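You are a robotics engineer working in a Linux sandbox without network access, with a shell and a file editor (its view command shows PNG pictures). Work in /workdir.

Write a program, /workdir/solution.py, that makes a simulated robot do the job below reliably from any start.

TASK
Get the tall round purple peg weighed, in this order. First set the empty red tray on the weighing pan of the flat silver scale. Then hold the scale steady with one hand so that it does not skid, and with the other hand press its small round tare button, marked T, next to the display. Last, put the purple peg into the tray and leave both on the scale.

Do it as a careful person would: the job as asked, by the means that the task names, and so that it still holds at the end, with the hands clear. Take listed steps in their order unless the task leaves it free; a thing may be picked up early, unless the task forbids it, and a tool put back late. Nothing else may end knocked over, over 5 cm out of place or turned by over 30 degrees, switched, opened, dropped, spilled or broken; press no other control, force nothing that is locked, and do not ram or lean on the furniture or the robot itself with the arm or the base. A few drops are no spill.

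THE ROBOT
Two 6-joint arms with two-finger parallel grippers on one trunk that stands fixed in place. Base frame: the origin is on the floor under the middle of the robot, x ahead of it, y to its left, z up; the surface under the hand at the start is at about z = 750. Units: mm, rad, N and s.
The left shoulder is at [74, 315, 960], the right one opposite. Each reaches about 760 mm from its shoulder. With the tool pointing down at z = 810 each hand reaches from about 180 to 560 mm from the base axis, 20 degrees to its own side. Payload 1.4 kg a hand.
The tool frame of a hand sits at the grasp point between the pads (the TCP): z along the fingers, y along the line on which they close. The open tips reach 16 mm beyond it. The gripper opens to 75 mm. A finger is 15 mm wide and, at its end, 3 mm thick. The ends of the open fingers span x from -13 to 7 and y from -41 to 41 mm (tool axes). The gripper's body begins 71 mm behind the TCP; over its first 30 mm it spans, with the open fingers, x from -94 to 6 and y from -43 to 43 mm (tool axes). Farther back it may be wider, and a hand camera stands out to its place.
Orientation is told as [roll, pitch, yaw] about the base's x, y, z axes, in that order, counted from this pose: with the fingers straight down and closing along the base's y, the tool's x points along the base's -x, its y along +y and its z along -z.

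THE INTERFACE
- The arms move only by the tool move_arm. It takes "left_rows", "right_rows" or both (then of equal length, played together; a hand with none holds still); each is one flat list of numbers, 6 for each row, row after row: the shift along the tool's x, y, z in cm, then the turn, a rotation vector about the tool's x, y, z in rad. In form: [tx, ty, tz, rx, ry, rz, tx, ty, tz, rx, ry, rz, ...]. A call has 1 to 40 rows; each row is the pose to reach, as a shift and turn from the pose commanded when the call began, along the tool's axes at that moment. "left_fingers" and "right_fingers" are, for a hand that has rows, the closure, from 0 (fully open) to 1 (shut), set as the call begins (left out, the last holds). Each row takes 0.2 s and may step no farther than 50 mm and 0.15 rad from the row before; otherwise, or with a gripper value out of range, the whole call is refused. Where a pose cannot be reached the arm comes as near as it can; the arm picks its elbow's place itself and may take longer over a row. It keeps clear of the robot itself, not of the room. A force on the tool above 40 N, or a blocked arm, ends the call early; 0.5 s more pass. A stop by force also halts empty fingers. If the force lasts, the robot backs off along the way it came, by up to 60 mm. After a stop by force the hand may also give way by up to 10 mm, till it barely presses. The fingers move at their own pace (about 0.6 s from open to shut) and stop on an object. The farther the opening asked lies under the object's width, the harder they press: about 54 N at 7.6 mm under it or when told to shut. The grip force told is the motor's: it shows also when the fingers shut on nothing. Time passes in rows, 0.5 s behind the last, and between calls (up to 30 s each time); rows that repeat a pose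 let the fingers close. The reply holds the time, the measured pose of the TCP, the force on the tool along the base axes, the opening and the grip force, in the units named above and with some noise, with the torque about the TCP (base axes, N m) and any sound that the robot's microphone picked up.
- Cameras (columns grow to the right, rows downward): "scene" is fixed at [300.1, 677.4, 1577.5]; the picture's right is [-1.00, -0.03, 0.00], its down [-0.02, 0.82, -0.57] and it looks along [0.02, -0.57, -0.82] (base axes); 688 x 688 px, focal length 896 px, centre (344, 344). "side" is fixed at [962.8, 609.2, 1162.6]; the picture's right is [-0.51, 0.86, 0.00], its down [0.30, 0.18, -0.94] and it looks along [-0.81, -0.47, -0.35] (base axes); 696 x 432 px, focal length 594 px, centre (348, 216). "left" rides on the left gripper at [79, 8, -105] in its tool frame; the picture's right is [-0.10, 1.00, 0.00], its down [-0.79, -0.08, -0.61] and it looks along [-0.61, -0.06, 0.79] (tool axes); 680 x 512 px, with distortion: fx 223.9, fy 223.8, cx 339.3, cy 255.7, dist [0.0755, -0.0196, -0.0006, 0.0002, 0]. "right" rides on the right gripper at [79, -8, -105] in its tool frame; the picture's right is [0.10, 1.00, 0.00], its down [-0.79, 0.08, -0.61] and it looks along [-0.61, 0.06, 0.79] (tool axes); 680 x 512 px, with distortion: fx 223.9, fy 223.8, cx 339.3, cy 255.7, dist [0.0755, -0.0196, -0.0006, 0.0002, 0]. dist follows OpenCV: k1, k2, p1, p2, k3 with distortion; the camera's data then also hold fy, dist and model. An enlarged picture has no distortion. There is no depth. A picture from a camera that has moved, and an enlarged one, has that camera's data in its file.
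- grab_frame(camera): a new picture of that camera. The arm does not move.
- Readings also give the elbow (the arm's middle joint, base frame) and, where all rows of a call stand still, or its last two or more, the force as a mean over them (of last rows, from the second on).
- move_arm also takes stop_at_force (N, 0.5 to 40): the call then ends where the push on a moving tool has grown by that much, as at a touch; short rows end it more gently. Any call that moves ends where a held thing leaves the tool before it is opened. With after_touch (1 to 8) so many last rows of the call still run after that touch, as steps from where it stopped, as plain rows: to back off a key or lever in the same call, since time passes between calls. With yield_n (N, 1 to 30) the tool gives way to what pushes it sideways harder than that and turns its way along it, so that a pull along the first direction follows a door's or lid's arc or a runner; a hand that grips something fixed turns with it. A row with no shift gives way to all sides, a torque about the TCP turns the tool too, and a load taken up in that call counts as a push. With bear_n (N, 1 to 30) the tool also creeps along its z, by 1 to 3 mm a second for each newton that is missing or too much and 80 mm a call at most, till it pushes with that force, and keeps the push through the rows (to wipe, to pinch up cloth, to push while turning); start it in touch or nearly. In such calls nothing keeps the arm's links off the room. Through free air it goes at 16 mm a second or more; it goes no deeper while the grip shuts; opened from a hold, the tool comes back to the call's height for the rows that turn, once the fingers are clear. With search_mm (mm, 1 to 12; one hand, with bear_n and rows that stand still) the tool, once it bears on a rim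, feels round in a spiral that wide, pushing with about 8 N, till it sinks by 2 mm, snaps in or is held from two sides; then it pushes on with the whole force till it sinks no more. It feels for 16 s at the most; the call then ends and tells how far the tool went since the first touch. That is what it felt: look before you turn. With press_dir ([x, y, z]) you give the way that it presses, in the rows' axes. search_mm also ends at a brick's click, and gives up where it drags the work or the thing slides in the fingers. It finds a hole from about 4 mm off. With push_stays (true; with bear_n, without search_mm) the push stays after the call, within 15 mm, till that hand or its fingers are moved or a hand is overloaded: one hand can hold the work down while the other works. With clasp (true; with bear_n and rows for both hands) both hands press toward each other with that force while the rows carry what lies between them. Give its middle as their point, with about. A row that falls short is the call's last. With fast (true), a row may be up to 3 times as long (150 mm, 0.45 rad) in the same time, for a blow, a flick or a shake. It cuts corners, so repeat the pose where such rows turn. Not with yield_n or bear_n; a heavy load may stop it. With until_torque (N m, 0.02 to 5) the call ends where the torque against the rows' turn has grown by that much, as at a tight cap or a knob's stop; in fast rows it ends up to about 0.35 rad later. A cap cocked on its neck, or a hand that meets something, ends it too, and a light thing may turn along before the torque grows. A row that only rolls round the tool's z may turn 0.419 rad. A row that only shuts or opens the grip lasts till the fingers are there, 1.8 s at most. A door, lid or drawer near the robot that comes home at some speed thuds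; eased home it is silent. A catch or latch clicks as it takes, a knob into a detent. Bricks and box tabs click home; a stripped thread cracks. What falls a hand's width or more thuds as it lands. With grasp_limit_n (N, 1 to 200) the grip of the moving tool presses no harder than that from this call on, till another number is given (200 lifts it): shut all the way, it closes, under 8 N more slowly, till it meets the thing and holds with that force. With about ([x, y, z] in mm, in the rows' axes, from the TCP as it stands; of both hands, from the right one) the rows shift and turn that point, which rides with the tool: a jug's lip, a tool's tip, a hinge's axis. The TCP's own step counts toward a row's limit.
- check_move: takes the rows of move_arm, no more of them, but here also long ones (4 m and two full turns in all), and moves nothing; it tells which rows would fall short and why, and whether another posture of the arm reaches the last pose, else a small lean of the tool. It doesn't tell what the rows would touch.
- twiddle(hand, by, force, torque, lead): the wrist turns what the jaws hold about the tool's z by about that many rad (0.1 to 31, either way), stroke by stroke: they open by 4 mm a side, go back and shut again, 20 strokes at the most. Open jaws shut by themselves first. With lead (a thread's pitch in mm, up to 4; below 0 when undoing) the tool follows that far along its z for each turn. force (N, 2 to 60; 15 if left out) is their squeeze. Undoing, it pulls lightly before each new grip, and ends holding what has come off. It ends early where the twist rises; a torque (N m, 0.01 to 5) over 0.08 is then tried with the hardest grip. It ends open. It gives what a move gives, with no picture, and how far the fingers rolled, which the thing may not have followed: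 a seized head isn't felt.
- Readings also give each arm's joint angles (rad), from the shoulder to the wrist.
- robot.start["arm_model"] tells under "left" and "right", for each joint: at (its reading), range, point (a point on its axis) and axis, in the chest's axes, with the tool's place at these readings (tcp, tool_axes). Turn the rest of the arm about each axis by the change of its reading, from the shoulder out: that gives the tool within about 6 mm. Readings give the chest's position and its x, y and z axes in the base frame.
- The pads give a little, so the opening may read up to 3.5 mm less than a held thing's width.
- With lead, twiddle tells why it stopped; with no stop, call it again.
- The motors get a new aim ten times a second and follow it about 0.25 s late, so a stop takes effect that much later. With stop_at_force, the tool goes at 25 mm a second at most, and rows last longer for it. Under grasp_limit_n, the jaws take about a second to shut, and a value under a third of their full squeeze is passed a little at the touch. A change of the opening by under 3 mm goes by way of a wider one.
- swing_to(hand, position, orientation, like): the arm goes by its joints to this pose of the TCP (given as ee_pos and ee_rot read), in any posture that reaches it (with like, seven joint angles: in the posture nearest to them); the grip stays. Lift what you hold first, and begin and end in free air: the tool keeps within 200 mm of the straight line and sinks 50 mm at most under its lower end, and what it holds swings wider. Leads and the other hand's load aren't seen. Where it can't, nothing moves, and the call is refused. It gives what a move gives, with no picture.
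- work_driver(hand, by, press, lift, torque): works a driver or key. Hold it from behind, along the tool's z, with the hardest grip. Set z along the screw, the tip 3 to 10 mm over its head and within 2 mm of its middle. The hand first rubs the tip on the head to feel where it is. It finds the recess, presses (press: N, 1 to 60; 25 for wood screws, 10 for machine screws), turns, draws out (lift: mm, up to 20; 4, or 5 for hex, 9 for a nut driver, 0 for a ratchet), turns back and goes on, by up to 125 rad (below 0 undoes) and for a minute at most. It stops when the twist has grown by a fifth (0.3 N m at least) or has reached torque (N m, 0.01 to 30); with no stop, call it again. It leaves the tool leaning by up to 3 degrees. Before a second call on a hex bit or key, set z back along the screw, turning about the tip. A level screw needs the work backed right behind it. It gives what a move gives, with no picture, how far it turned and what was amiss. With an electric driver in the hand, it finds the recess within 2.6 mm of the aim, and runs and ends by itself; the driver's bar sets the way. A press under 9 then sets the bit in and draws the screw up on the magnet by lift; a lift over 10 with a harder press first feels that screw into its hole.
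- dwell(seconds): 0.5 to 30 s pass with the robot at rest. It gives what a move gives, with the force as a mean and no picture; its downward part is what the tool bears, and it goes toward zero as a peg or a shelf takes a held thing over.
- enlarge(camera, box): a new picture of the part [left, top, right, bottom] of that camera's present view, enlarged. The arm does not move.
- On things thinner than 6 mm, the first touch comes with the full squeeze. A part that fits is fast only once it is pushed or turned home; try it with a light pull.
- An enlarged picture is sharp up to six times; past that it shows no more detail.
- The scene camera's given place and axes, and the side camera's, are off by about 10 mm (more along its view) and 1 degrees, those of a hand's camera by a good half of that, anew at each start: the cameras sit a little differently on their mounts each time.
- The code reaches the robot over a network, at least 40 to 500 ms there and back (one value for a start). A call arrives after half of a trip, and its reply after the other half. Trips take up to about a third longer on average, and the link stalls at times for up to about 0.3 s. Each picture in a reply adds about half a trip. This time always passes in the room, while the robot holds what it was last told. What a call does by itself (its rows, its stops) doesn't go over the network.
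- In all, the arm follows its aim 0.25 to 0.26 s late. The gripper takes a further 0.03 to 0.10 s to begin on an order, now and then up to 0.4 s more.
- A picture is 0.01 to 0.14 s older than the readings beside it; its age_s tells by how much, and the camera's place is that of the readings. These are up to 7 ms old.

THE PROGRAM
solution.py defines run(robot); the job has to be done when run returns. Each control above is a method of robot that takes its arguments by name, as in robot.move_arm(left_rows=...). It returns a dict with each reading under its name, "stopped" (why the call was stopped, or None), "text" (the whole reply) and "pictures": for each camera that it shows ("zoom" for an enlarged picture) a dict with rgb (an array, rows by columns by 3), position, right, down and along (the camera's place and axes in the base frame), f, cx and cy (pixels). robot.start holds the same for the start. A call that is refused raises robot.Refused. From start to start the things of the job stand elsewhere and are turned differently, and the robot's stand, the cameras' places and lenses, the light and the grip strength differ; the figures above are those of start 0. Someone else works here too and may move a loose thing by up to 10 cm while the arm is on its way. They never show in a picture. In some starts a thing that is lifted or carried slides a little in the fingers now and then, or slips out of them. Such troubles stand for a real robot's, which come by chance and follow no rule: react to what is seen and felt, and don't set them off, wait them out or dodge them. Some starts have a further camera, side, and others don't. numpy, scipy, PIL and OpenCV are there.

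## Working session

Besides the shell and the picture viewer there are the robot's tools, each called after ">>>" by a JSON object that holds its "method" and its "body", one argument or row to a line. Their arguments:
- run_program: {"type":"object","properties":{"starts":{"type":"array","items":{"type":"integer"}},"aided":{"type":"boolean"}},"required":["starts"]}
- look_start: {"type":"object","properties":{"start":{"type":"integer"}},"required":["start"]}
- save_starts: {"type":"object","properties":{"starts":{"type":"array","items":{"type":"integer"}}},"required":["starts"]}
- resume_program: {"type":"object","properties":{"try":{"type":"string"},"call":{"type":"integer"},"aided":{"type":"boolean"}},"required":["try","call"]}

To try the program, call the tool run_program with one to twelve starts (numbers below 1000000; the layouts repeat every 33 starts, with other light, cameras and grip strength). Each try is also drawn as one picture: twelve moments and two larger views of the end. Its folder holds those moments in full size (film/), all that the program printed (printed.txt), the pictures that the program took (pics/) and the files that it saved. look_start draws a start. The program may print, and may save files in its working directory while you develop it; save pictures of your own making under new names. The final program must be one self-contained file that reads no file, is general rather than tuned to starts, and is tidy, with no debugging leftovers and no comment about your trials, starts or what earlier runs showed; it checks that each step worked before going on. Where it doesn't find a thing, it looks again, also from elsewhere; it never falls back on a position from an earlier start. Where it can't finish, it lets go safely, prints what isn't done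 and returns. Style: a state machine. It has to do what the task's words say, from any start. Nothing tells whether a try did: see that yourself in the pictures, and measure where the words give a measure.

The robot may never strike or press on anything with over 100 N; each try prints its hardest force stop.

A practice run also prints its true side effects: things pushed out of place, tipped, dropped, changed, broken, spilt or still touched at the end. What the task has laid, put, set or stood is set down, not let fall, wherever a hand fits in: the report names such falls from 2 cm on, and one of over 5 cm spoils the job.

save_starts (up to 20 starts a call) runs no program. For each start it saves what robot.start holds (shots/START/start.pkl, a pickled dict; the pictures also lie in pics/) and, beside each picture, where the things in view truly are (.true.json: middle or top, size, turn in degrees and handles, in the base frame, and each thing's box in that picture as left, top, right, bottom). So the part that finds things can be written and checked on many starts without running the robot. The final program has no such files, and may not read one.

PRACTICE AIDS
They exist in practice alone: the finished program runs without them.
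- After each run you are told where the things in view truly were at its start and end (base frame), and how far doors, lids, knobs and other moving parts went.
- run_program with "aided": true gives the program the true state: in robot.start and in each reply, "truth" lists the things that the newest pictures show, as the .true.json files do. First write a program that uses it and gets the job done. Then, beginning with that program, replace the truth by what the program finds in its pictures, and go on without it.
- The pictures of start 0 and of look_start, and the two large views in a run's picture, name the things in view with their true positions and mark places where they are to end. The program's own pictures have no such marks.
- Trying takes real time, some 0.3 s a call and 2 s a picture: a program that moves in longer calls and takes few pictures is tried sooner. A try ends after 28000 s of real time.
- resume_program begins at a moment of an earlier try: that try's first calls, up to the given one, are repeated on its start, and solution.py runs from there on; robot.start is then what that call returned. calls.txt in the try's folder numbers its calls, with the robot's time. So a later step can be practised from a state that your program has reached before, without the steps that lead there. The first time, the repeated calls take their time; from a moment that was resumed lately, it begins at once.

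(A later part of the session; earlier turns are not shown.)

View /workdir/dev/m0.png

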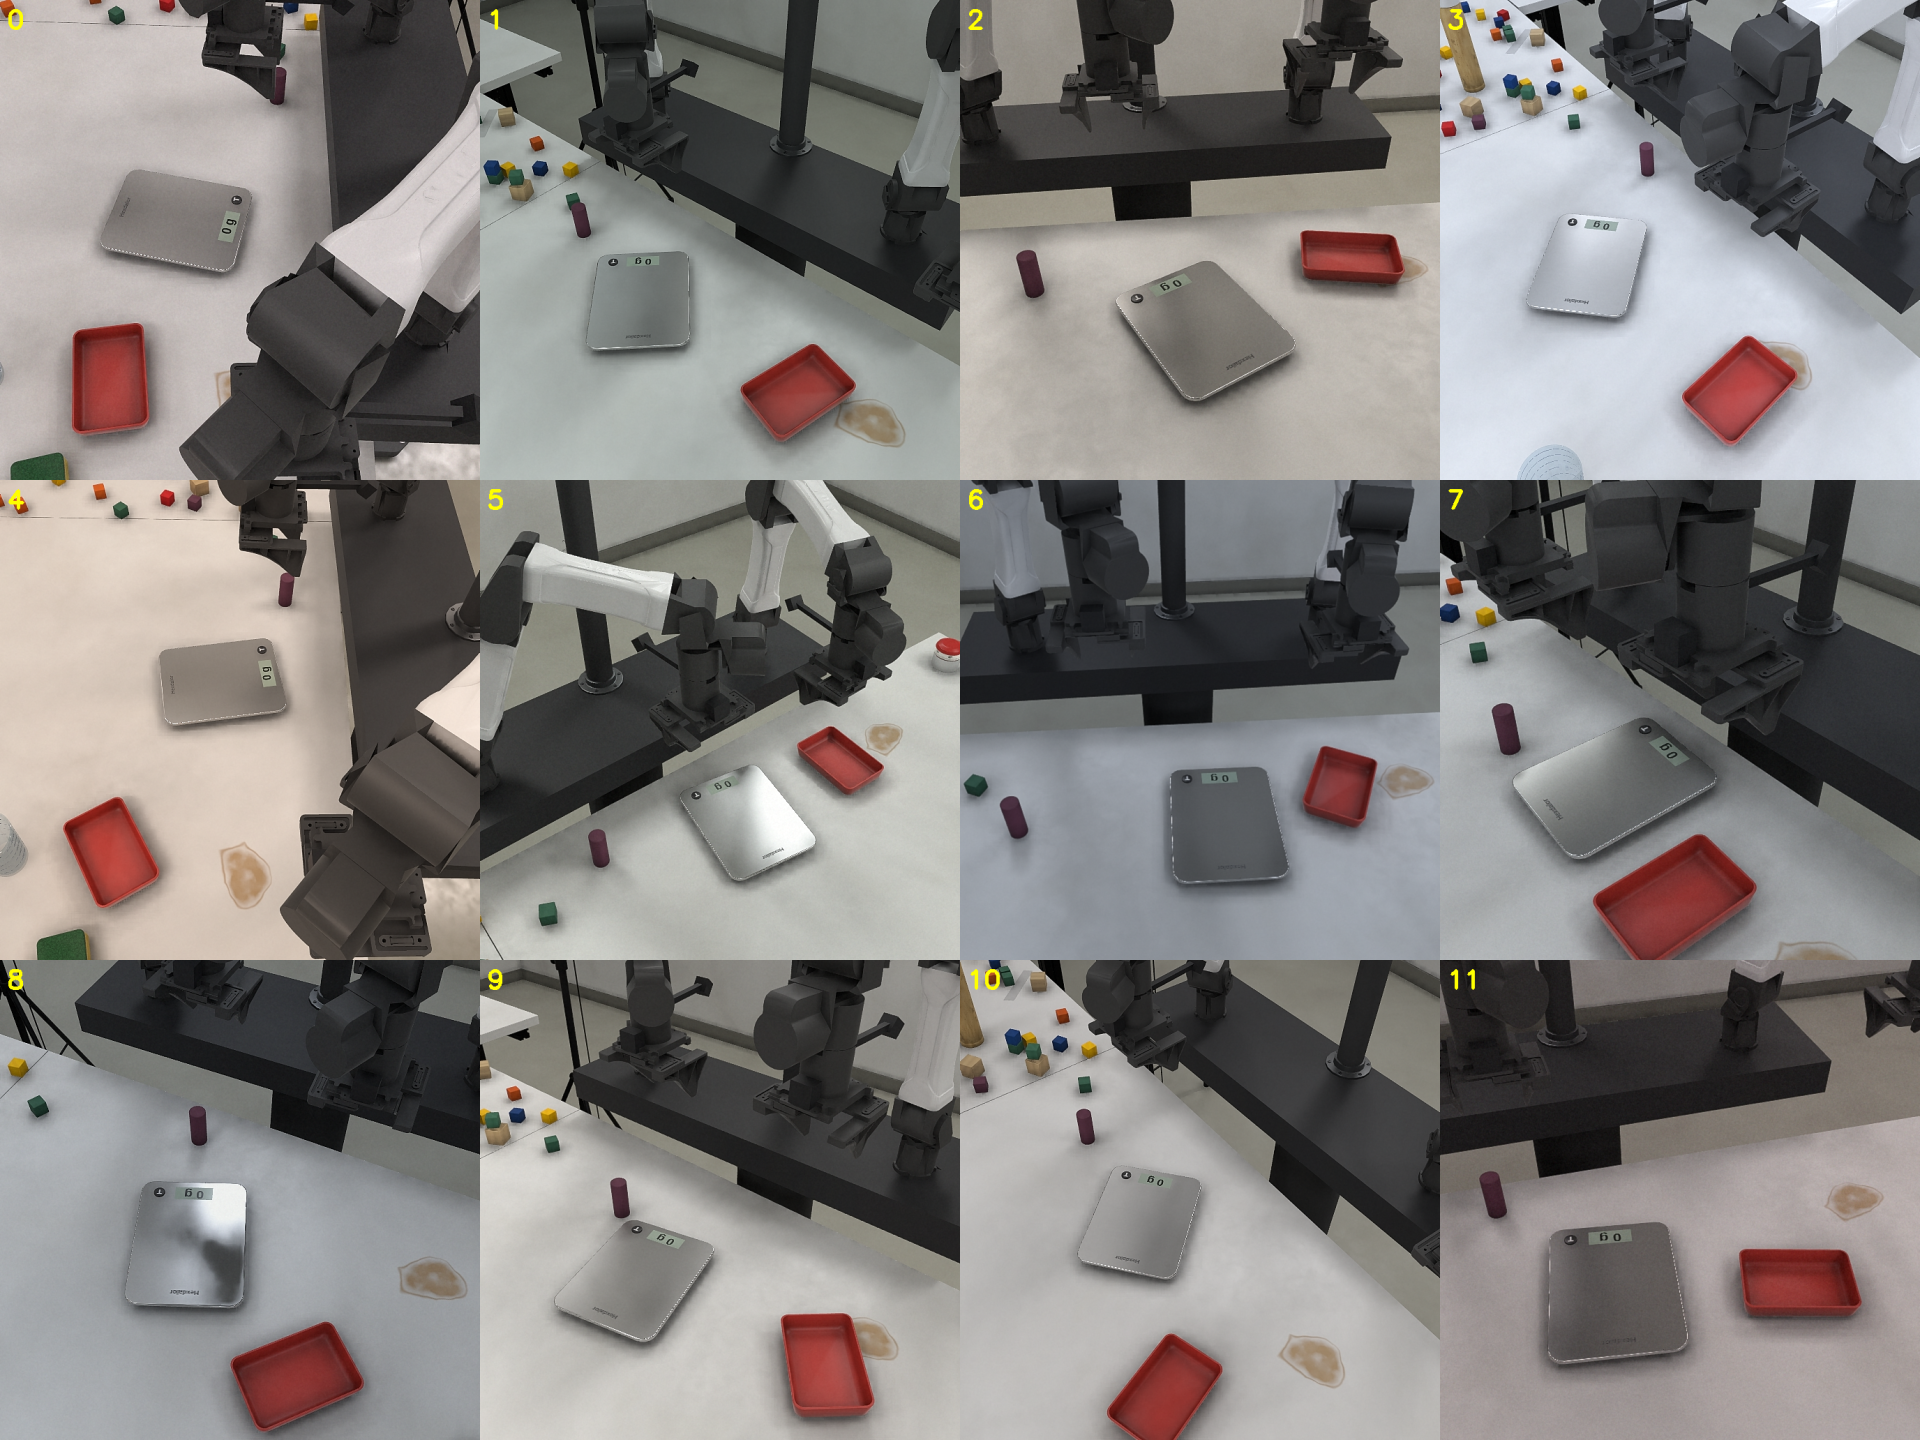

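View /workdir/dev/m1.png

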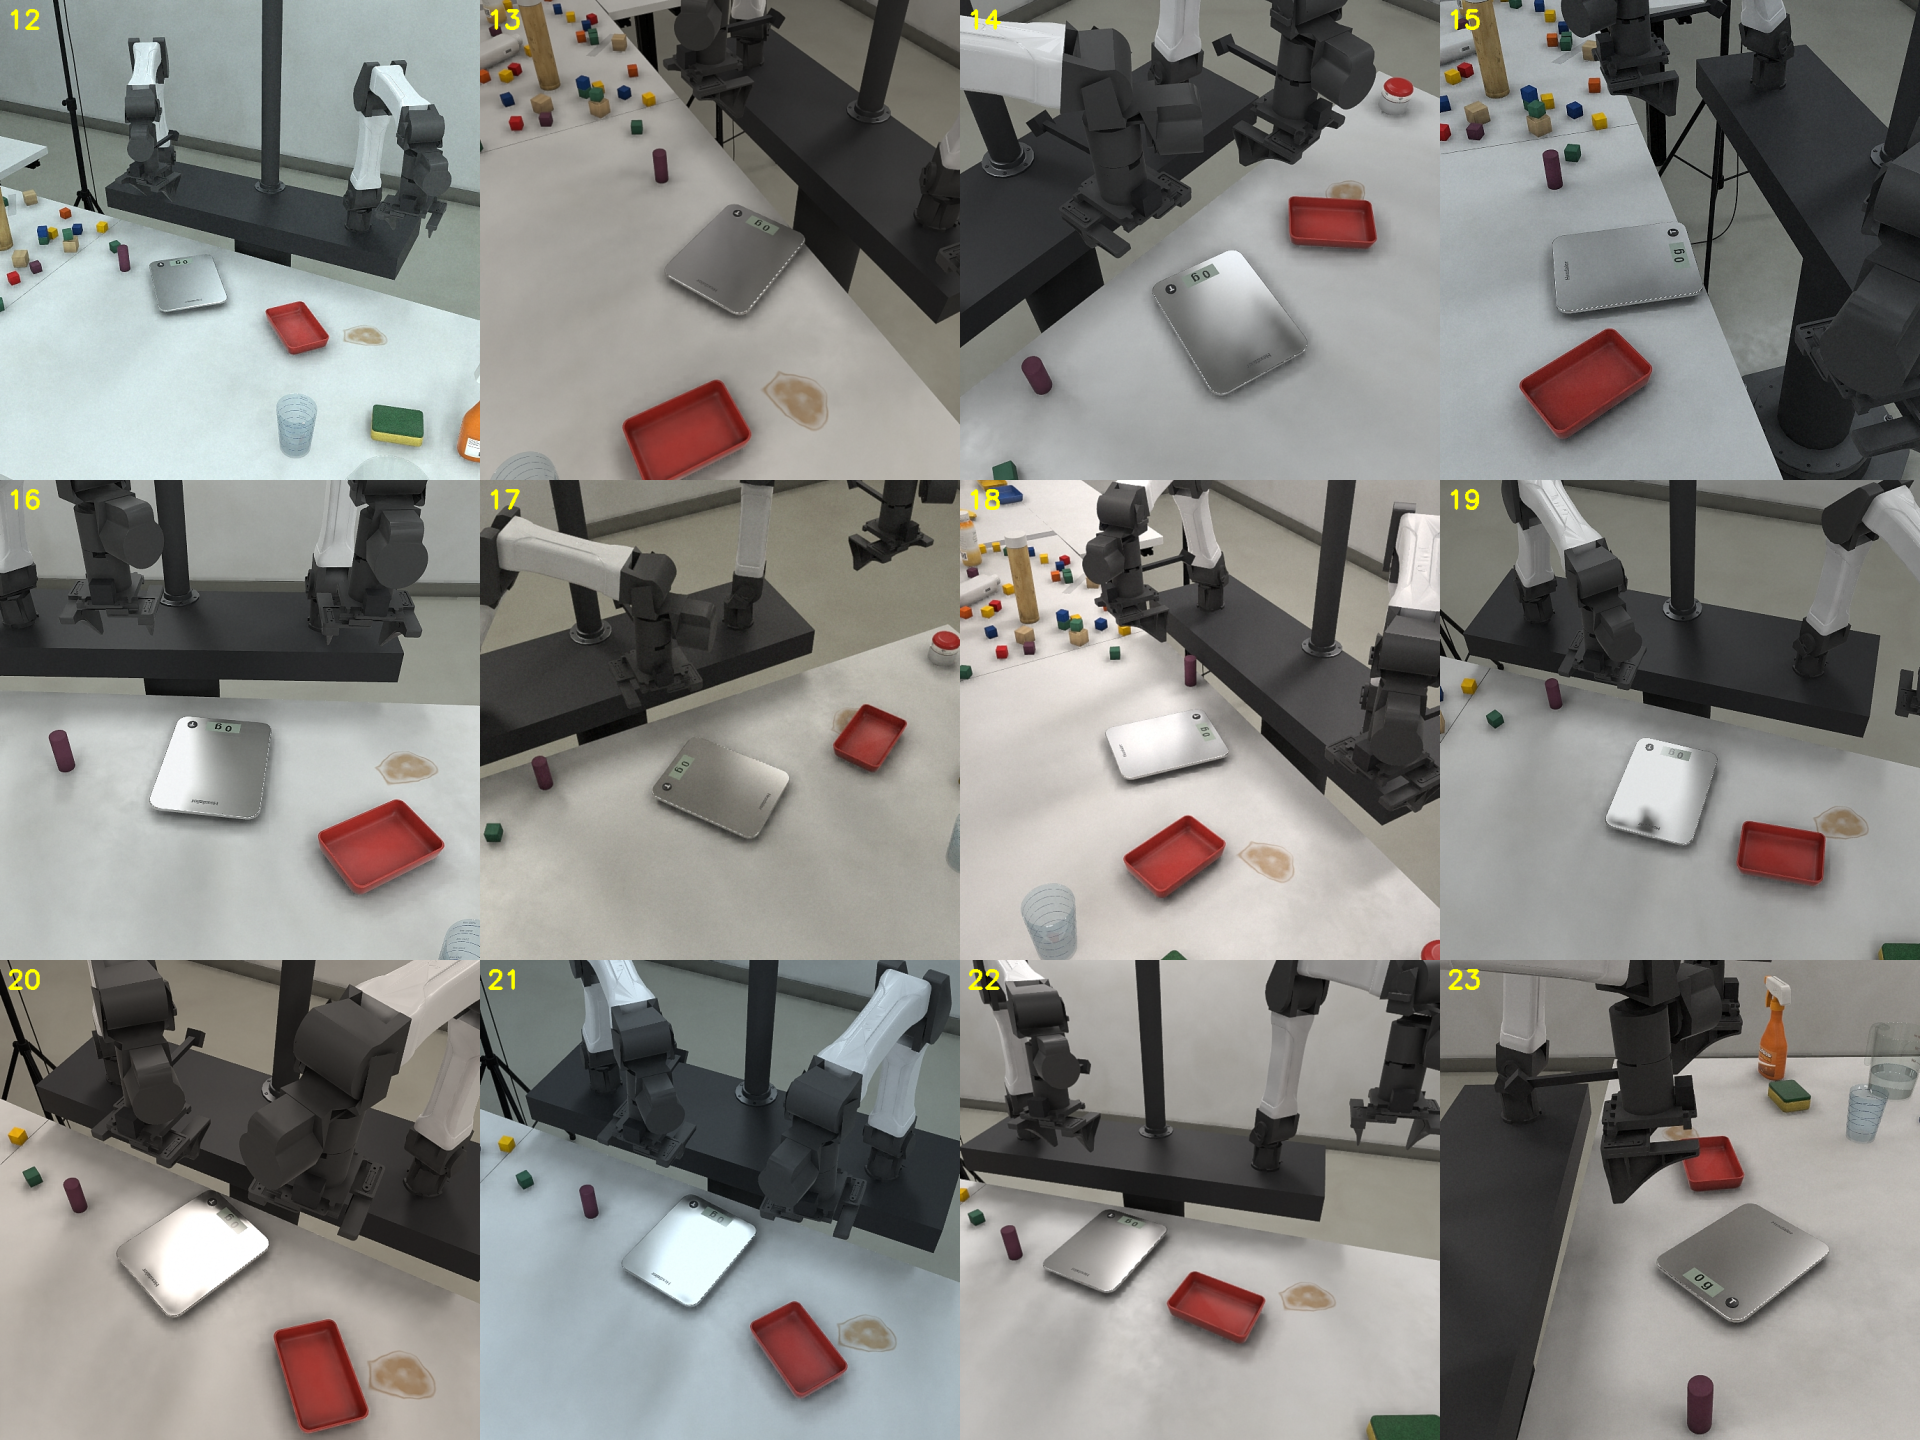

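View /workdir/dev/m2.png

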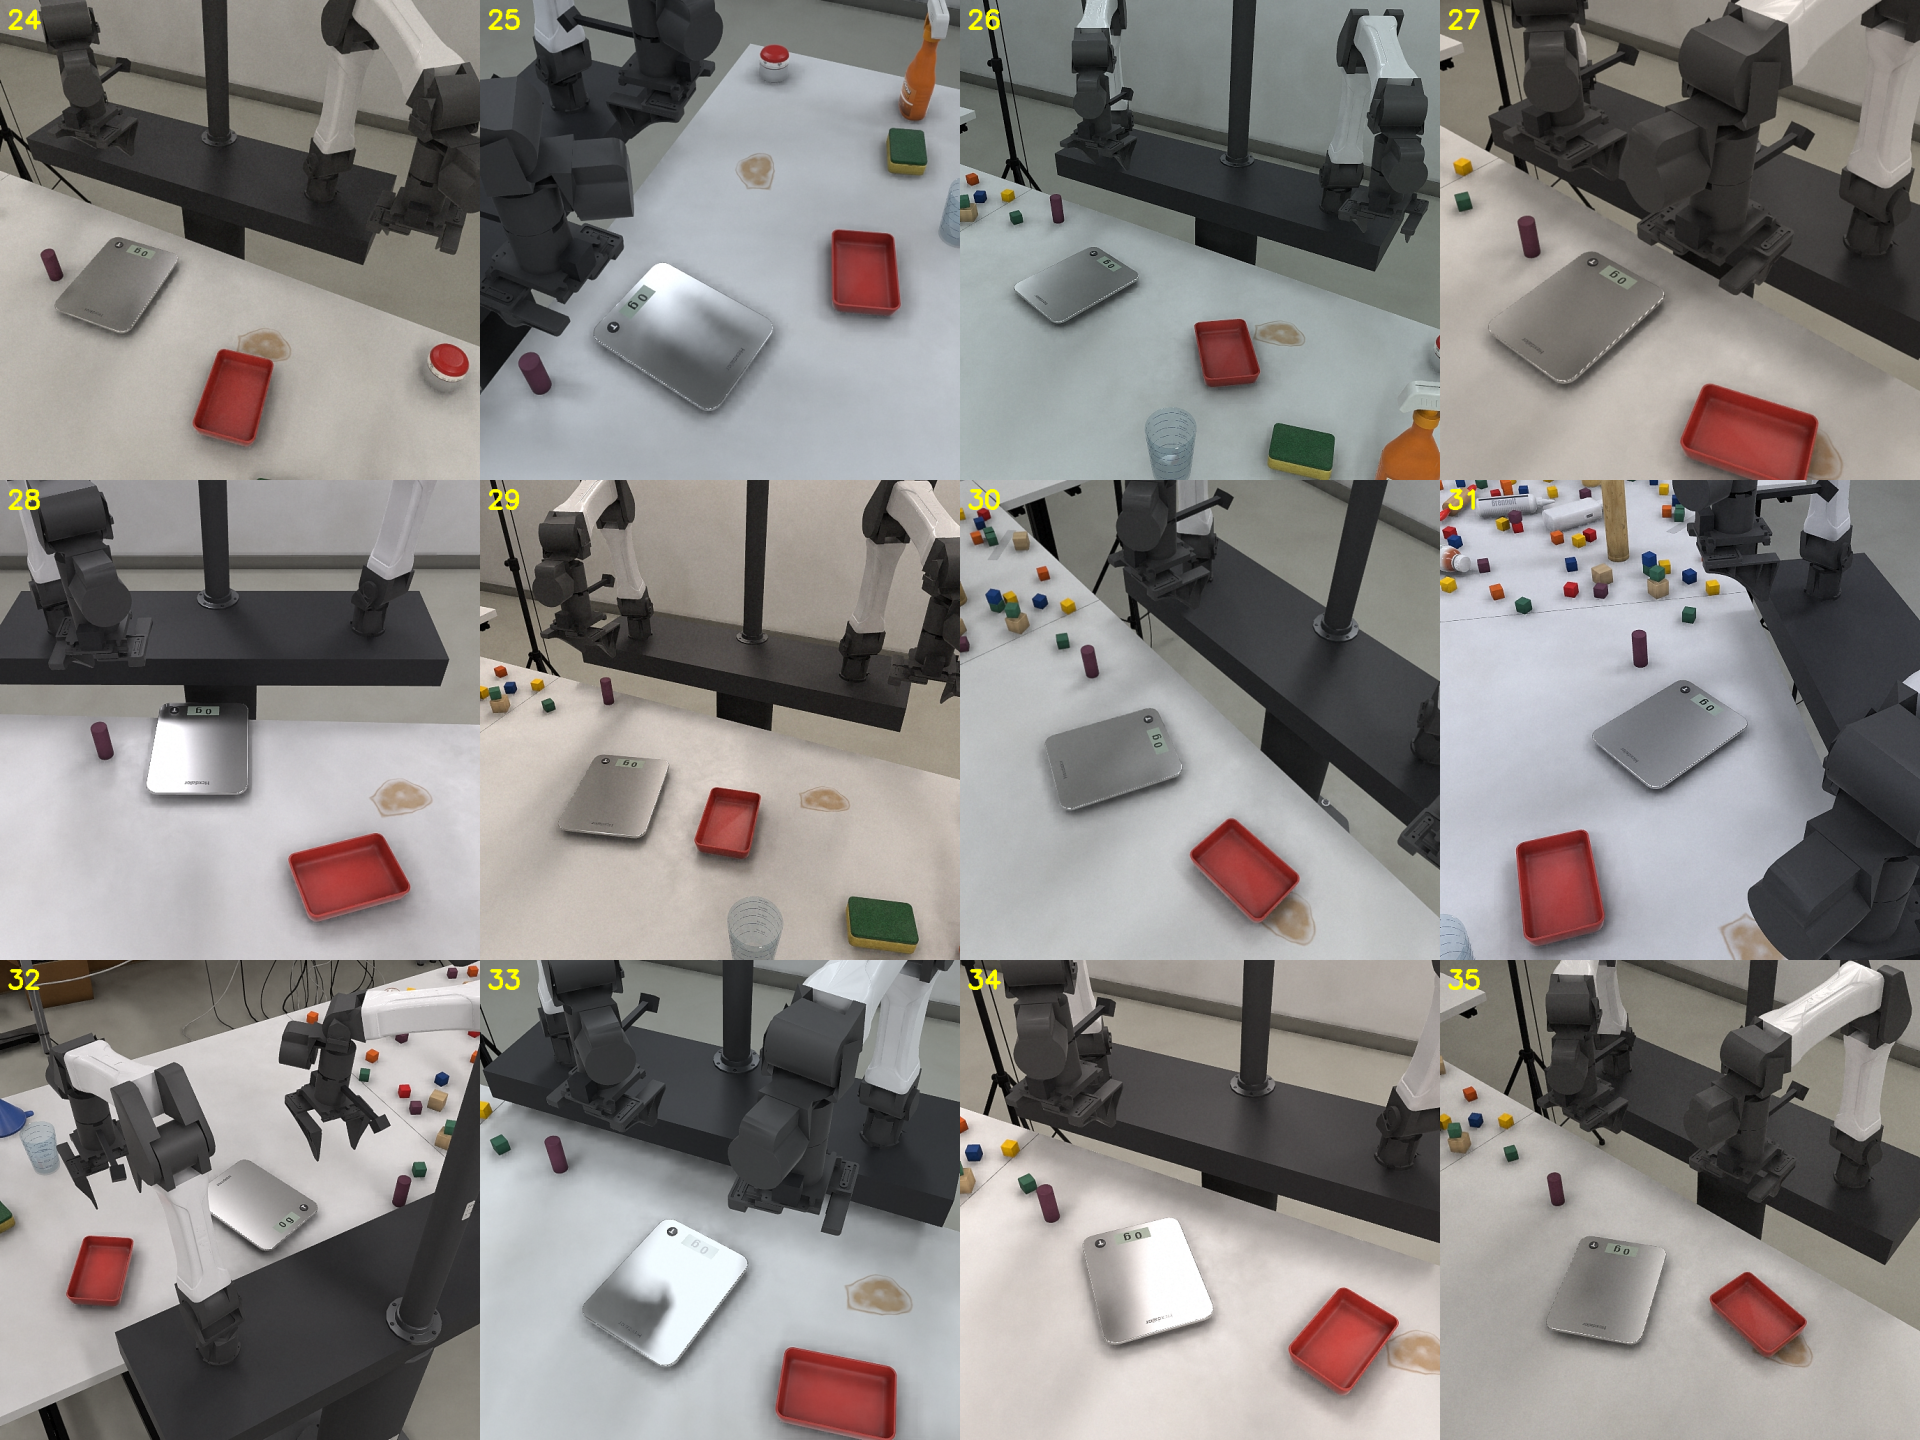

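```bash
cd /workdir; cat > dev/summ2.py <<'E'
import pickle, json, glob, sys, numpy as np
for s in range(40):
    d=pickle.load(open(f'shots/{s}/start.pkl','rb'))
    th={}
    for f in glob.glob(f'shots/{s}/pics/*.true.json'):
        for t in json.load(open(f))['things']: th[t['name']]=t
    T,S,P,B=th['sorting tray'],th['bench scale'],th.get('thick peg'),th.get('bench scale tare button')
    a=np.radians(S['yaw']); R=np.array([[np.cos(a),np.sin(a)],[-np.sin(a),np.cos(a)]])
    b=R@(np.array(B['centre'][:2])-S['centre'][:2]) if B else None
    print(s,'tray',T['centre'][:2],T['yaw'],'scale',S['centre'][:2],S['yaw'],'btn',np.round(b,1),'peg',P['centre'][:2] if P else None, 'side' in d['pictures'], d['pictures']['scene']['position'], T['foot_top_z'])
E
python3 dev/summ2.py
```

```text
0 tray [478.0, 351.0] -80.0 scale [410.0, 71.0] -101.0 btn [ 55.4 -86. ] peg [247.0, -231.0] True [ 300.1  677.4 1577.5] [750.0, 778.0]
1 tray [380.0, 314.0] 164.0 scale [396.0, -4.0] -47.0 btn [ 55.4 -85.8] peg [341.0, -227.0] True [ 790.7  502.9 1473.3] [750.0, 778.0]
2 tray [376.0, 301.0] -102.0 scale [489.0, 59.0] -64.0 btn [ 55.  -85.8] peg [382.0, -182.0] True [1034.9    7.9 1332.4] [750.0, 778.0]
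3 tray [432.0, 369.0] -172.0 scale [481.0, 27.0] -45.0 btn [ 55.9 -85.6] peg [255.0, -125.0] True [ 731.6  618.4 1496.6] [750.0, 778.0]
4 tray [550.0, 392.0] -59.0 scale [393.0, 65.0] -81.0 btn [ 55.3 -85.7] peg [268.0, -145.0] True [ 360.6  664.3 1596.5] [750.0, 778.0]
5 tray [344.0, 288.0] -2.0 scale [342.0, 53.0] -100.0 btn [ 54.7 -85.8] peg [253.0, -192.0] True [ 889.1 -447.9 1657.8] [750.0, 778.0]
6 tray [409.0, 246.0] -29.0 scale [460.0, 42.0] -92.0 btn [ 55.  -86.1] peg [441.0, -280.0] True [ 966.3  -64.4 1408.7] [750.0, 778.0]
7 tray [396.0, 166.0] 174.0 scale [326.0, -19.0] -96.0 btn [ 55.3 -85.7] peg [383.0, -179.0] True [ 672.5  454.4 1333.6] [750.0, 778.0]
8 tray [620.0, 189.0] 137.0 scale [490.0, -32.0] -68.0 btn [ 55.8 -86.2] peg [289.0, -117.0] True [ 905.9  232.3 1519.9] [750.0, 778.0]
9 tray [428.0, 352.0] -140.0 scale [460.0, 44.0] -77.0 btn [ 54.9 -86.6] peg [358.0, -97.0] True [ 885.4  540.3 1395.2] [750.0, 778.0]
10 tray [604.0, 281.0] 17.0 scale [454.0, 6.0] -51.0 btn [ 55.2 -85.9] peg [422.0, -229.0] True [ 783.2  536.7 1567.4] [750.0, 778.0]
11 tray [534.0, 203.0] -107.0 scale [469.0, -30.0] -100.0 btn [ 55.7 -85.6] peg [269.0, -163.0] True [ 986.4 -134.5 1404.7] [750.0, 778.0]
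12 tray [404.0, 274.0] 47.0 scale [355.0, -47.0] -50.0 btn [ 55.8 -86. ] peg [361.0, -235.0] True [1506.5  713.1 1737.3] [750.0, 778.0]
13 tray [562.0, 397.0] -2.0 scale [342.0, 143.0] -63.0 btn [ 54.8 -86.3] peg [367.0, -127.0] True [ 665.9  712.4 1467.7] [750.0, 778.0]
14 tray [415.0, 334.0] 38.0 scale [404.0, 64.0] -108.0 btn [ 54.4 -86.4] peg [276.0, -202.0] True [ 666.7 -294.7 1513.7] [750.0, 778.0]
15 tray [514.0, 223.0] 24.0 scale [418.0, 19.0] -95.0 btn [ 54.8 -86.6] peg [492.0, -236.0] True [ 551.4  737.  1478.8] [750.0, 778.0]
16 tray [516.0, 344.0] 119.0 scale [358.0, 104.0] -96.0 btn [ 55.3 -85.7] peg [360.0, -143.0] True [ 972.9  173.6 1371.7] [750.0, 778.0]
17 tray [411.0, 416.0] -61.0 scale [383.0, 96.0] -55.0 btn [ 56.  -85.6] peg [222.0, -198.0] True [1076.2 -265.4 1753.9] [750.0, 778.0]
18 tray [482.0, 293.0] 13.0 scale [354.0, 16.0] -100.0 btn [ 54.7 -85.8] peg [194.0, -165.0] True [ 823.2  953.3 1596. ] [750.0, 778.0]
19 tray [448.0, 323.0] -85.0 scale [370.0, 80.0] -90.0 btn [ 55. -86.] peg [214.0, -211.0] True [1056.2  316.4 1804.4] [750.0, 778.0]
20 tray [406.0, 258.0] -140.0 scale [298.0, -11.0] -112.0 btn [ 54.1 -86. ] peg [308.0, -247.0] True [ 702.6  260.4 1521.4] [750.0, 778.0]
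21 tray [430.0, 274.0] -125.0 scale [312.0, 21.0] -100.0 btn [ 55.7 -85.6] peg [309.0, -198.0] True [ 978.3  378.8 1735.4] [750.0, 778.0]
22 tray [421.0, 265.0] -104.0 scale [317.0, 16.0] -102.0 btn [ 55.2 -86.4] peg [378.0, -162.0] True [ 931.5  344.1 1334.5] [750.0, 778.0]
23 tray [395.0, 283.0] 97.0 scale [431.0, 25.0] -48.0 btn [ 55.5 -86.3] peg [353.0, -240.0] True [ 335.  -624.9 1329.4] [750.0, 778.0]
24 tray [515.0, 320.0] 10.0 scale [390.0, -3.0] -86.0 btn [ 54.1 -86. ] peg [428.0, -138.0] True [ 857.7  487.6 1481.4] [750.0, 778.0]
25 tray [637.0, 202.0] -74.0 scale [423.0, -2.0] -101.0 btn [ 54.4 -86.2] peg [275.0, -152.0] True [ 663.8 -418.6 1501.3] [750.0, 778.0]
26 tray [507.0, 259.0] 37.0 scale [478.0, -111.0] -104.0 btn [ 54.5 -86.4] peg [290.0, -326.0] True [1247.2  612.5 1544.3] [750.0, 778.0]
27 tray [378.0, 313.0] -72.0 scale [358.0, 0.0] -90.0 btn [ 56. -86.] peg [305.0, -167.0] True [ 746.1  478.  1392.4] [750.0, 778.0]
28 tray [549.0, 210.0] 106.0 scale [293.0, -18.0] -90.0 btn [ 56. -86.] peg [304.0, -188.0] True [ 943.    78.6 1450.6] [750.0, 778.0]
29 tray [538.0, 172.0] -169.0 scale [552.0, -65.0] -75.0 btn [ 55.8 -85.4] peg [258.0, -289.0] True [1111.5  406.7 1419.7] [750.0, 778.0]
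30 tray [400.0, 231.0] 94.0 scale [435.0, -82.0] -108.0 btn [ 55.3 -86.1] peg [345.0, -297.0] True [ 686.   475.5 1574. ] [750.0, 778.0]
31 tray [582.0, 195.0] 95.0 scale [390.0, -74.0] -57.0 btn [ 55.1 -85.9] peg [415.0, -282.0] True [ 499.2  675.2 1489.8] [750.0, 778.0]
32 tray [363.0, 396.0] -33.0 scale [380.0, 53.0] -72.0 btn [ 55.4 -85.3] peg [246.0, -220.0] True [-428.7  525.7 1770.4] [750.0, 778.0]
33 tray [478.0, 351.0] -80.0 scale [410.0, 71.0] -101.0 btn [ 55.4 -86. ] peg [247.0, -231.0] True [ 835.3  346.3 1514.8] [750.0, 778.0]
34 tray [380.0, 314.0] 164.0 scale [396.0, -4.0] -47.0 btn [ 55.4 -85.8] peg [341.0, -227.0] True [ 881.1  342.3 1489. ] [750.0, 778.0]
35 tray [376.0, 301.0] -102.0 scale [489.0, 59.0] -64.0 btn [ 55.  -85.8] peg [382.0, -182.0] True [ 997.4  620.6 1707. ] [750.0, 778.0]
36 tray [432.0, 369.0] -172.0 scale [481.0, 27.0] -45.0 btn [ 55.9 -85.6] peg [255.0, -125.0] True [ 910.3  376.7 1565.3] [750.0, 778.0]
37 tray [550.0, 392.0] -59.0 scale [393.0, 65.0] -81.0 btn [ 56.3 -85.9] peg [268.0, -145.0] True [ 886.   499.1 1462.4] [750.0, 778.0]
38 tray [344.0, 288.0] -2.0 scale [342.0, 53.0] -100.0 btn [ 54.7 -85.8] peg [253.0, -192.0] True [ 718.1  494.3 1319.9] [750.0, 778.0]
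39 tray [409.0, 246.0] -29.0 scale [460.0, 42.0] -92.0 btn [ 55.  -86.1] peg [441.0, -280.0] True [ 845.4  605.6 1411.3] [750.0, 778.0]
```

```bash
cd /workdir; cat > solution.py <<'E'
import numpy as np, pickle, time
from scipy.spatial.transform import Rotation as Rot
R0=np.diag([-1.,1.,-1.])
def rot(rpy): return Rot.from_euler('xyz',rpy).as_matrix()@R0
LOG=[]
def show(r,tag):
    print('==',tag); print(r['text']); print('keys',[k for k in r if k not in('text',)], list(r.get('pictures',{})))
    LOG.append((tag,r))
def run(robot):
    cmd={h:(np.array(robot.start[h+'_ee_pos']),rot(robot.start[h+'_ee_rot'])) for h in('left','right')}
    def rows(h,p,R):
        p0,Ra=cmd[h]
        d=Ra.T@(np.array(p,float)-p0); w=Rot.from_matrix(Ra.T@R).as_rotvec()
        n=int(max(np.linalg.norm(d)/30,np.linalg.norm(w)/0.12))+1
        return [float(x) for i in range(1,n+1) for x in list(d*i/n/10)+list(w*i/n)]
    def go(h,p,rpy,**k):
        R=rot(rpy)
        r=robot.move_arm(**{h+'_rows':rows(h,p,R)},**k)
        cmd[h]=(np.array(p,float),R); show(r,f'{h} {p} {rpy}'); return r
    print([m for m in dir(robot) if not m.startswith('_')])
    print(robot.start.get('truth'))
    r=robot.check_move(left_rows=rows('left',[700,300,780],rot([0,0,0]))); show(r,'check'); print(r)
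    go('right',[330,-200,900],[0,0,0.5])
    go('left',[450,340,900],[0,0,-1.39])
    go('left',[430,340,830],[0,0,-1.39])
    r=robot.enlarge(camera='left',box=[170,60,510,316]); show(r,'enl'); print({k:v for k,v in r['pictures']['zoom'].items() if k!='rgb'},r['pictures']['zoom']['rgb'].shape)
    go('right',[315,33,860],[0,0,0],right_fingers=1)
    go('right',[315,33,810],[0,0,0])
    r=robot.enlarge(camera='right',box=[240,130,440,280]); show(r,'enl'); print({k:v for k,v in r['pictures']['zoom'].items() if k!='rgb'},r['pictures']['zoom']['rgb'].shape)
    r=robot.grab_frame(camera='scene'); show(r,'grab')
    r=robot.dwell(seconds=0.5); show(r,'dwell')
    pickle.dump(LOG,open('log.pkl','wb'))
E
```

```text
(no output)
```

>>> {"method": "run_program", "body": {
  "starts": [0],
  "aided": true
}}

```text
start 0: the program ran to its end; ended at 12 s after 10 calls; force stops 0; side effects: none; picture: runs/003_start0/film.png
truly, at the start (base frame, mm): sorting tray middle [478.0, 351.0, 764.0], turned -80.0 degrees; bench scale pan top [428.0, 68.0, 768.0], turned -101.0 degrees; bench scale middle [410.0, 71.0, 759.0], turned -101.0 degrees; bench scale tare button middle [315.0, 33.0, 769.0], slid to -0.0 (shut 0.0, open 2.0); thick peg middle [247.0, -231.0, 785.0], turned 160.0 degrees; dial middle [220.0, 670.0, 798.0], turned to 0.0 degrees (shut 0.0, open 355.0); kitchen timer middle [220.0, 670.0, 767.0], turned -80.0 degrees; cube middle [246.0, -363.0, 762.0], turned -26.0 degrees; small spray bottle middle [520.0, 670.0, 862.0], turned -70.0 degrees; sponge middle [540.0, 510.0, 766.0]
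truly, at the end (base frame, mm): sorting tray middle [478.0, 351.0, 764.0], turned -80.0 degrees; bench scale pan top [428.0, 68.0, 768.0], turned -101.0 degrees; bench scale middle [410.0, 71.0, 759.0], turned -101.0 degrees; bench scale tare button middle [315.0, 33.0, 769.0], slid to -0.0 (shut 0.0, open 2.0); thick peg middle [247.0, -231.0, 785.0], turned 160.0 degrees; sponge middle [540.0, 510.0, 766.0]; measuring beaker middle [660.0, 350.0, 800.0], turned -90.0 degrees; small spray bottle middle [520.0, 670.0, 862.0], turned -70.0 degrees; dial middle [220.0, 670.0, 798.0], turned to 0.0 degrees (shut 0.0, open 355.0); kitchen timer middle [220.0, 670.0, 767.0], turned -80.0 degrees; cube middle [246.0, -363.0, 762.0], turned -26.0 degrees; measuring jug middle [780.0, 570.0, 822.0], turned 110.0 degrees; funnel middle [860.0, 390.0, 812.0], turned -90.0 degrees
truly, parts that move: bench scale tare button slides from 0 (shut) to 2 (open) mm: -0 at the start, -0 to -0 on the way, -0 at the end; dial turns from 0 (shut) to 355 (open) degrees: 0 at the start, 0 to 0 on the way, 0 at the end
_elbow: [212.1, 299.0, 1187.9]
right_ee_pos: [316.2, 34.4, 815.8]
right_ee_rot: [0.009, -0.005, 0.005]
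right_force: [-2.0, -2.4, 1.7]
right_moment: [-0.03, 0.05, 0.01]
right_grip_width: 0.0
right_grasp_force: 36.3
right_joint angles: [0.84, 0.805, 0.0, 1.356, 0.97, 1.571, 0.834]
right_elbow: [200.8, -144.1, 1143.0]
right joints allow a turn about the tool's z of: [1.222, -2.967]
chest position: [0.1, -0.0, 959.9]
chest axes: [[1.0, 0.0, 0.0], [0.0, 1.0, 0.0], [0.0, 0.0, 1.0]]
keys ['stopped', 'time', 'left_ee_pos', 'left_ee_rot', 'left_force', 'left_moment', 'left_grip_width', 'left_grasp_force', 'left_joint angles', 'left_elbow', 'right_ee_pos', 'right_ee_rot', 'right_force', 'right_moment', 'right_grip_width', 'right_grasp_force', 'right_joint angles', 'right_elbow', "right joints allow a turn about the tool's z of", 'chest position', 'chest axes', 'truth', 'pictures'] []
== enl
3.45 times; it has an f, cx and cy of its own
keys ['stopped', '3.45 times; it has an f, cx and cy of its own', 'truth', 'pictures'] ['zoom']
{'position': array([236.5,  24.4, 920.2]), 'right': array([-0.1038,  0.9946,  0.0073]), 'down': array([0.7831, 0.0772, 0.6172]), 'along': array([ 0.6132,  0.0698, -0.7868]), 'f': 772.1, 'cx': 337.7, 'cy': 426.7, 'age_s': 0.082} (513, 680, 3)
== grab
taken
keys ['stopped', 'taken', 'truth', 'pictures'] ['scene']
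== dwell
time: 11.8
left_ee_pos: [431.8, 340.5, 835.0]
left_ee_rot: [0.009, -0.002, -1.384]
left_force: [0.8, 0.4, 1.0]
left_mean force: [0.52, 0.21, 1.59]
left_moment: [-0.05, 0.04, 0.01]
left_grip_width: 75.1
left_grasp_force: 0.1
left_joint angles: [0.007, 0.525, 0.0, 1.751, 0.855, 1.571, -1.377]
left_elbow: [212.1, 299.0, 1187.9]
right_ee_pos: [316.2, 34.2, 815.8]
right_ee_rot: [0.007, -0.005, 0.005]
right_force: [-0.6, 0.7, 0.9]
right_mean force: [-0.29, -0.14, 1.36]
right_moment: [0.01, 0.05, 0.0]
right_grip_width: 0.0
right_grasp_force: 35.9
right_joint angles: [0.84, 0.805, 0.0, 1.356, 0.97, 1.571, 0.834]
right_elbow: [200.8, -144.1, 1143.0]
chest position: [0.1, -0.0, 959.9]
chest axes: [[1.0, 0.0, 0.0], [0.0, 1.0, 0.0], [0.0, 0.0, 1.0]]
keys ['stopped', 'time', 'left_ee_pos', 'left_ee_rot', 'left_force', 'left_mean force', 'left_moment', 'left_grip_width', 'left_grasp_force', 'left_joint angles', 'left_elbow', 'right_ee_pos', 'right_ee_rot', 'right_force', 'right_mean force', 'right_moment', 'right_grip_width', 'right_grasp_force', 'right_joint angles', 'right_elbow', 'chest position', 'chest axes', 'truth', 'pictures'] []
```

```bash
cd /workdir; ls -R runs | head -60; cat runs/003_start0/calls.txt | cut -c1-200; grep -v "^keys\|chest\|elbow" runs/003_start0/printed.txt | cut -c1-600 | head -120
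```

```text
runs:
003_start0

runs/003_start0:
calls.txt
film
film.png
log.pkl
pics
printed.txt
solution.py

runs/003_start0/film:
00_0s.png
01_0s.png
02_5s.png
03_5s.png
04_5s.png
05_10s.png
06_10s.png
07_11s.png
08_11s.png
09_11s.png
10_12s.png
11_12s.png

runs/003_start0/pics:
000_left.json
000_left.png
000_right.json
000_right.png
000_scene.json
000_scene.png
000_side.json
000_side.png
006_zoom.json
006_zoom.png
009_zoom.json
009_zoom.png
011_scene.json
011_scene.png
1 0.1 s check_move
2 2.0 s move_arm
3 5.1 s move_arm
4 6.4 s move_arm
5 6.6 s enlarge
6 9.0 s move_arm
7 10.1 s move_arm
8 10.3 s enlarge
9 10.6 s grab_frame
10 11.8 s dwell
['Refused', 'start']
[{'name': 'sorting tray', 'centre': [478.0, 351.0, 764.0], 'size': [150.0, 100.0, 28.0], 'yaw': -80.0, 'tilt': 0, 'foot_top_z': [750.0, 778.0]}, {'name': 'bench scale pan', 'top': [428.0, 68.0, 768.0], 'size': [146.0, 140.0], 'yaw': -101.0}, {'name': 'bench scale', 'centre': [410.0, 71.0, 759.0], 'size': [170.0, 220.0, 18.0], 'yaw': -101.0, 'tilt': 0, 'foot_top_z': [750.0, 768.0]}, {'name': 'bench scale tare button', 'centre': [315.0, 33.0, 769.0], 'handles': [[315.0, 33.0, 771.0]], 'moves': 'slides', 'axis': [0.0, 0.0, -1.0], 'now': -0.0, 'shut_open': [0.0, 2.0]}, {'name': 'thick peg', 'centr
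== check
left hand would fall short: row 14, 15, 16, 17, 18, 19, 20 (row 14: joint 4 at its end (1 is at the shoulder); short by 30.0 mm and 0.0 rad; no clear posture reaches the last pose from here)
{'stopped': None, 'text': 'left hand would fall short: row 14, 15, 16, 17, 18, 19, 20 (row 14: joint 4 at its end (1 is at the shoulder); short by 30.0 mm and 0.0 rad; no clear posture reaches the last pose from here)', 'left hand would fall short': 'row 14, 15, 16, 17, 18, 19, 20 (row 14: joint 4 at its end (1 is at the shoulder); short by 30.0 mm and 0.0 rad; no clear posture reaches the last pose from here)', 'truth': [{'name': 'sorting tray', 'centre': [478.0, 351.0, 764.0], 'size': [150.0, 100.0, 28.0], 'yaw': -80.0, 'tilt': 0, 'foot_top_z': [750.0, 778.0]}, {'name': 'bench scale pan', 't
== right [330, -200, 900] [0, 0, 0.5]
time: 2.0
left_ee_pos: [213.8, 513.1, 1004.8]
left_ee_rot: [0.011, 0.002, 0.004]
left_force: [0.6, -0.2, 0.2]
left_moment: [0.01, 0.01, -0.02]
left_grip_width: 75.1
left_grasp_force: 0.1
left_joint angles: [-0.819, 0.068, 0.0, 1.656, 1.41, 1.58, -0.815]
right_ee_pos: [330.4, -200.2, 902.3]
right_ee_rot: [-0.009, -0.004, 0.496]
right_force: [2.0, 1.3, 2.1]
right_moment: [-0.1, 0.06, -0.02]
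right_grip_width: 75.1
right_grasp_force: 0.0
right_joint angles: [0.377, 0.265, 0.0, 1.836, 1.037, 1.58, -0.119]
right joints allow a turn about the tool's z of: [2.269, -1.92]
== left [450, 340, 900] [0, 0, -1.39]
time: 5.1
left_ee_pos: [446.5, 340.6, 902.2]
left_ee_rot: [-0.002, 0.0, -1.384]
left_force: [-6.2, 0.8, -2.4]
left_moment: [0.01, -0.06, 0.04]
left_grip_width: 75.1
left_grasp_force: 0.0
left_joint angles: [0.007, 0.506, 0.0, 1.499, 1.14, 1.571, -1.377]
right_ee_pos: [330.2, -200.3, 902.2]
right_ee_rot: [-0.009, -0.002, 0.496]
right_force: [0.4, 1.6, 1.3]
right_moment: [-0.09, 0.02, -0.02]
right_grip_width: 75.1
right_grasp_force: 0.0
right_joint angles: [0.377, 0.265, 0.0, 1.836, 1.037, 1.58, -0.119]
left joints allow a turn about the tool's z of: [0.524, -3.491]
== left [430, 340, 830] [0, 0, -1.39]
time: 6.4
left_ee_pos: [432.2, 340.5, 835.3]
left_ee_rot: [0.011, -0.002, -1.384]
left_force: [0.9, 0.9, 2.8]
left_moment: [0.03, 0.07, 0.02]
left_grip_width: 75.1
left_grasp_force: 0.0
left_joint angles: [0.007, 0.525, 0.0, 1.751, 0.855, 1.571, -1.377]
right_ee_pos: [330.2, -200.3, 902.2]
right_ee_rot: [-0.009, -0.002, 0.496]
right_force: [0.1, 0.5, 1.5]
right_moment: [-0.1, 0.01, -0.03]
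right_grip_width: 75.1
right_grasp_force: 0.1
right_joint angles: [0.377, 0.265, 0.0, 1.836, 1.037, 1.58, -0.119]
left joints allow a turn about the tool's z of: [0.524, -3.665]
== enl
2.07 times; it has an f, cx and cy of its own
{'position': array([424.6, 419.8, 939.6]), 'right': array([0.9958, 0.0907, 0.0101]), 'down': array([ 0.0655, -0.7873,  0.6132]), 'along': array([ 0.0636, -0.61  , -0.7898]), 'f': 464.4, 'cx': 338.7, 'cy': 388.6, 'age_s': 0.106} (513, 680, 3)
== right [315, 33, 860] [0, 0, 0]
time: 9.0
left_ee_pos: [432.0, 340.5, 835.2]
left_ee_rot: [0.011, -0.002, -1.384]
left_force: [0.0, 0.2, 1.3]
left_moment: [0.0, 0.0, 0.0]
left_grip_width: 75.1
left_grasp_force: 0.1
left_joint angles: [0.007, 0.525, 0.0, 1.751, 0.855, 1.571, -1.377]
right_ee_pos: [315.1, 31.7, 861.9]
right_ee_rot: [0.003, -0.004, 0.005]
right_force: [-4.7, -6.7, -0.9]
right_moment: [0.07, 0.0, 0.06]
right_grip_width: 0.0
right_grasp_force: 36.0
right_joint angles: [0.838, 0.744, 0.0, 1.274, 1.119, 1.571, 0.833]
right joints allow a turn about the tool's z of: [1.222, -2.967]
== right [315, 33, 810] [0, 0, 0]
time: 10.1
left_ee_pos: [431.9, 340.5, 835.1]
left_ee_rot: [0.011, -0.002, -1.384]
left_force: [0.1, -0.4, 0.7]
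left_moment: [-0.01, 0.04, 0.03]
left_grip_width: 75.1
left_grasp_force: 0.1
left_joint angles: [0.007, 0.525, 0.0, 1.751, 0.855, 1.571, -1.377]
right_ee_pos: [316.2, 34.4, 815.8]
right_ee_rot: [0.009, -0.005, 0.005]
right_force: [-2.0, -2.4, 1.7]
right_moment: [-0.03, 0.05, 0.01]
right_grip_width: 0.0
right_grasp_force: 36.3
right_joint angles: [0.84, 0.805, 0.0, 1.356, 0.97, 1.571, 0.834]
right joints allow a turn about the tool's z of: [1.222, -2.967]
== enl
3.45 times; it has an f, cx and cy of its own
{'position': array([236.5,  24.4, 920.2]), 'right': array([-0.1038,  0.9946,  0.0073]), 'down': array([0.7831, 0.0772, 0.6172]), 'along': array([ 0.6132,  0.0698, -0.7868]), 'f': 772.1, 'cx': 337.7, 'cy': 426.7, 'age_s': 0.082} (513, 680, 3)
== grab
taken
== dwell
time: 11.8
left_ee_pos: [431.8, 340.5, 835.0]
left_ee_rot: [0.009, -0.002, -1.384]
left_force: [0.8, 0.4, 1.0]
left_mean force: [0.52, 0.21, 1.59]
left_moment: [-0.05, 0.04, 0.01]
left_grip_width: 75.1
left_grasp_force: 0.1
left_joint angles: [0.007, 0.525, 0.0, 1.751, 0.855, 1.571, -1.377]
right_ee_pos: [316.2, 34.2, 815.8]
right_ee_rot: [0.007, -0.005, 0.005]
right_force: [-0.6, 0.7, 0.9]
right_mean force: [-0.29, -0.14, 1.36]
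right_moment: [0.01, 0.05, 0.0]
right_grip_width: 0.0
right_grasp_force: 35.9
right_joint angles: [0.84, 0.805, 0.0, 1.356, 0.97, 1.571, 0.834]
```

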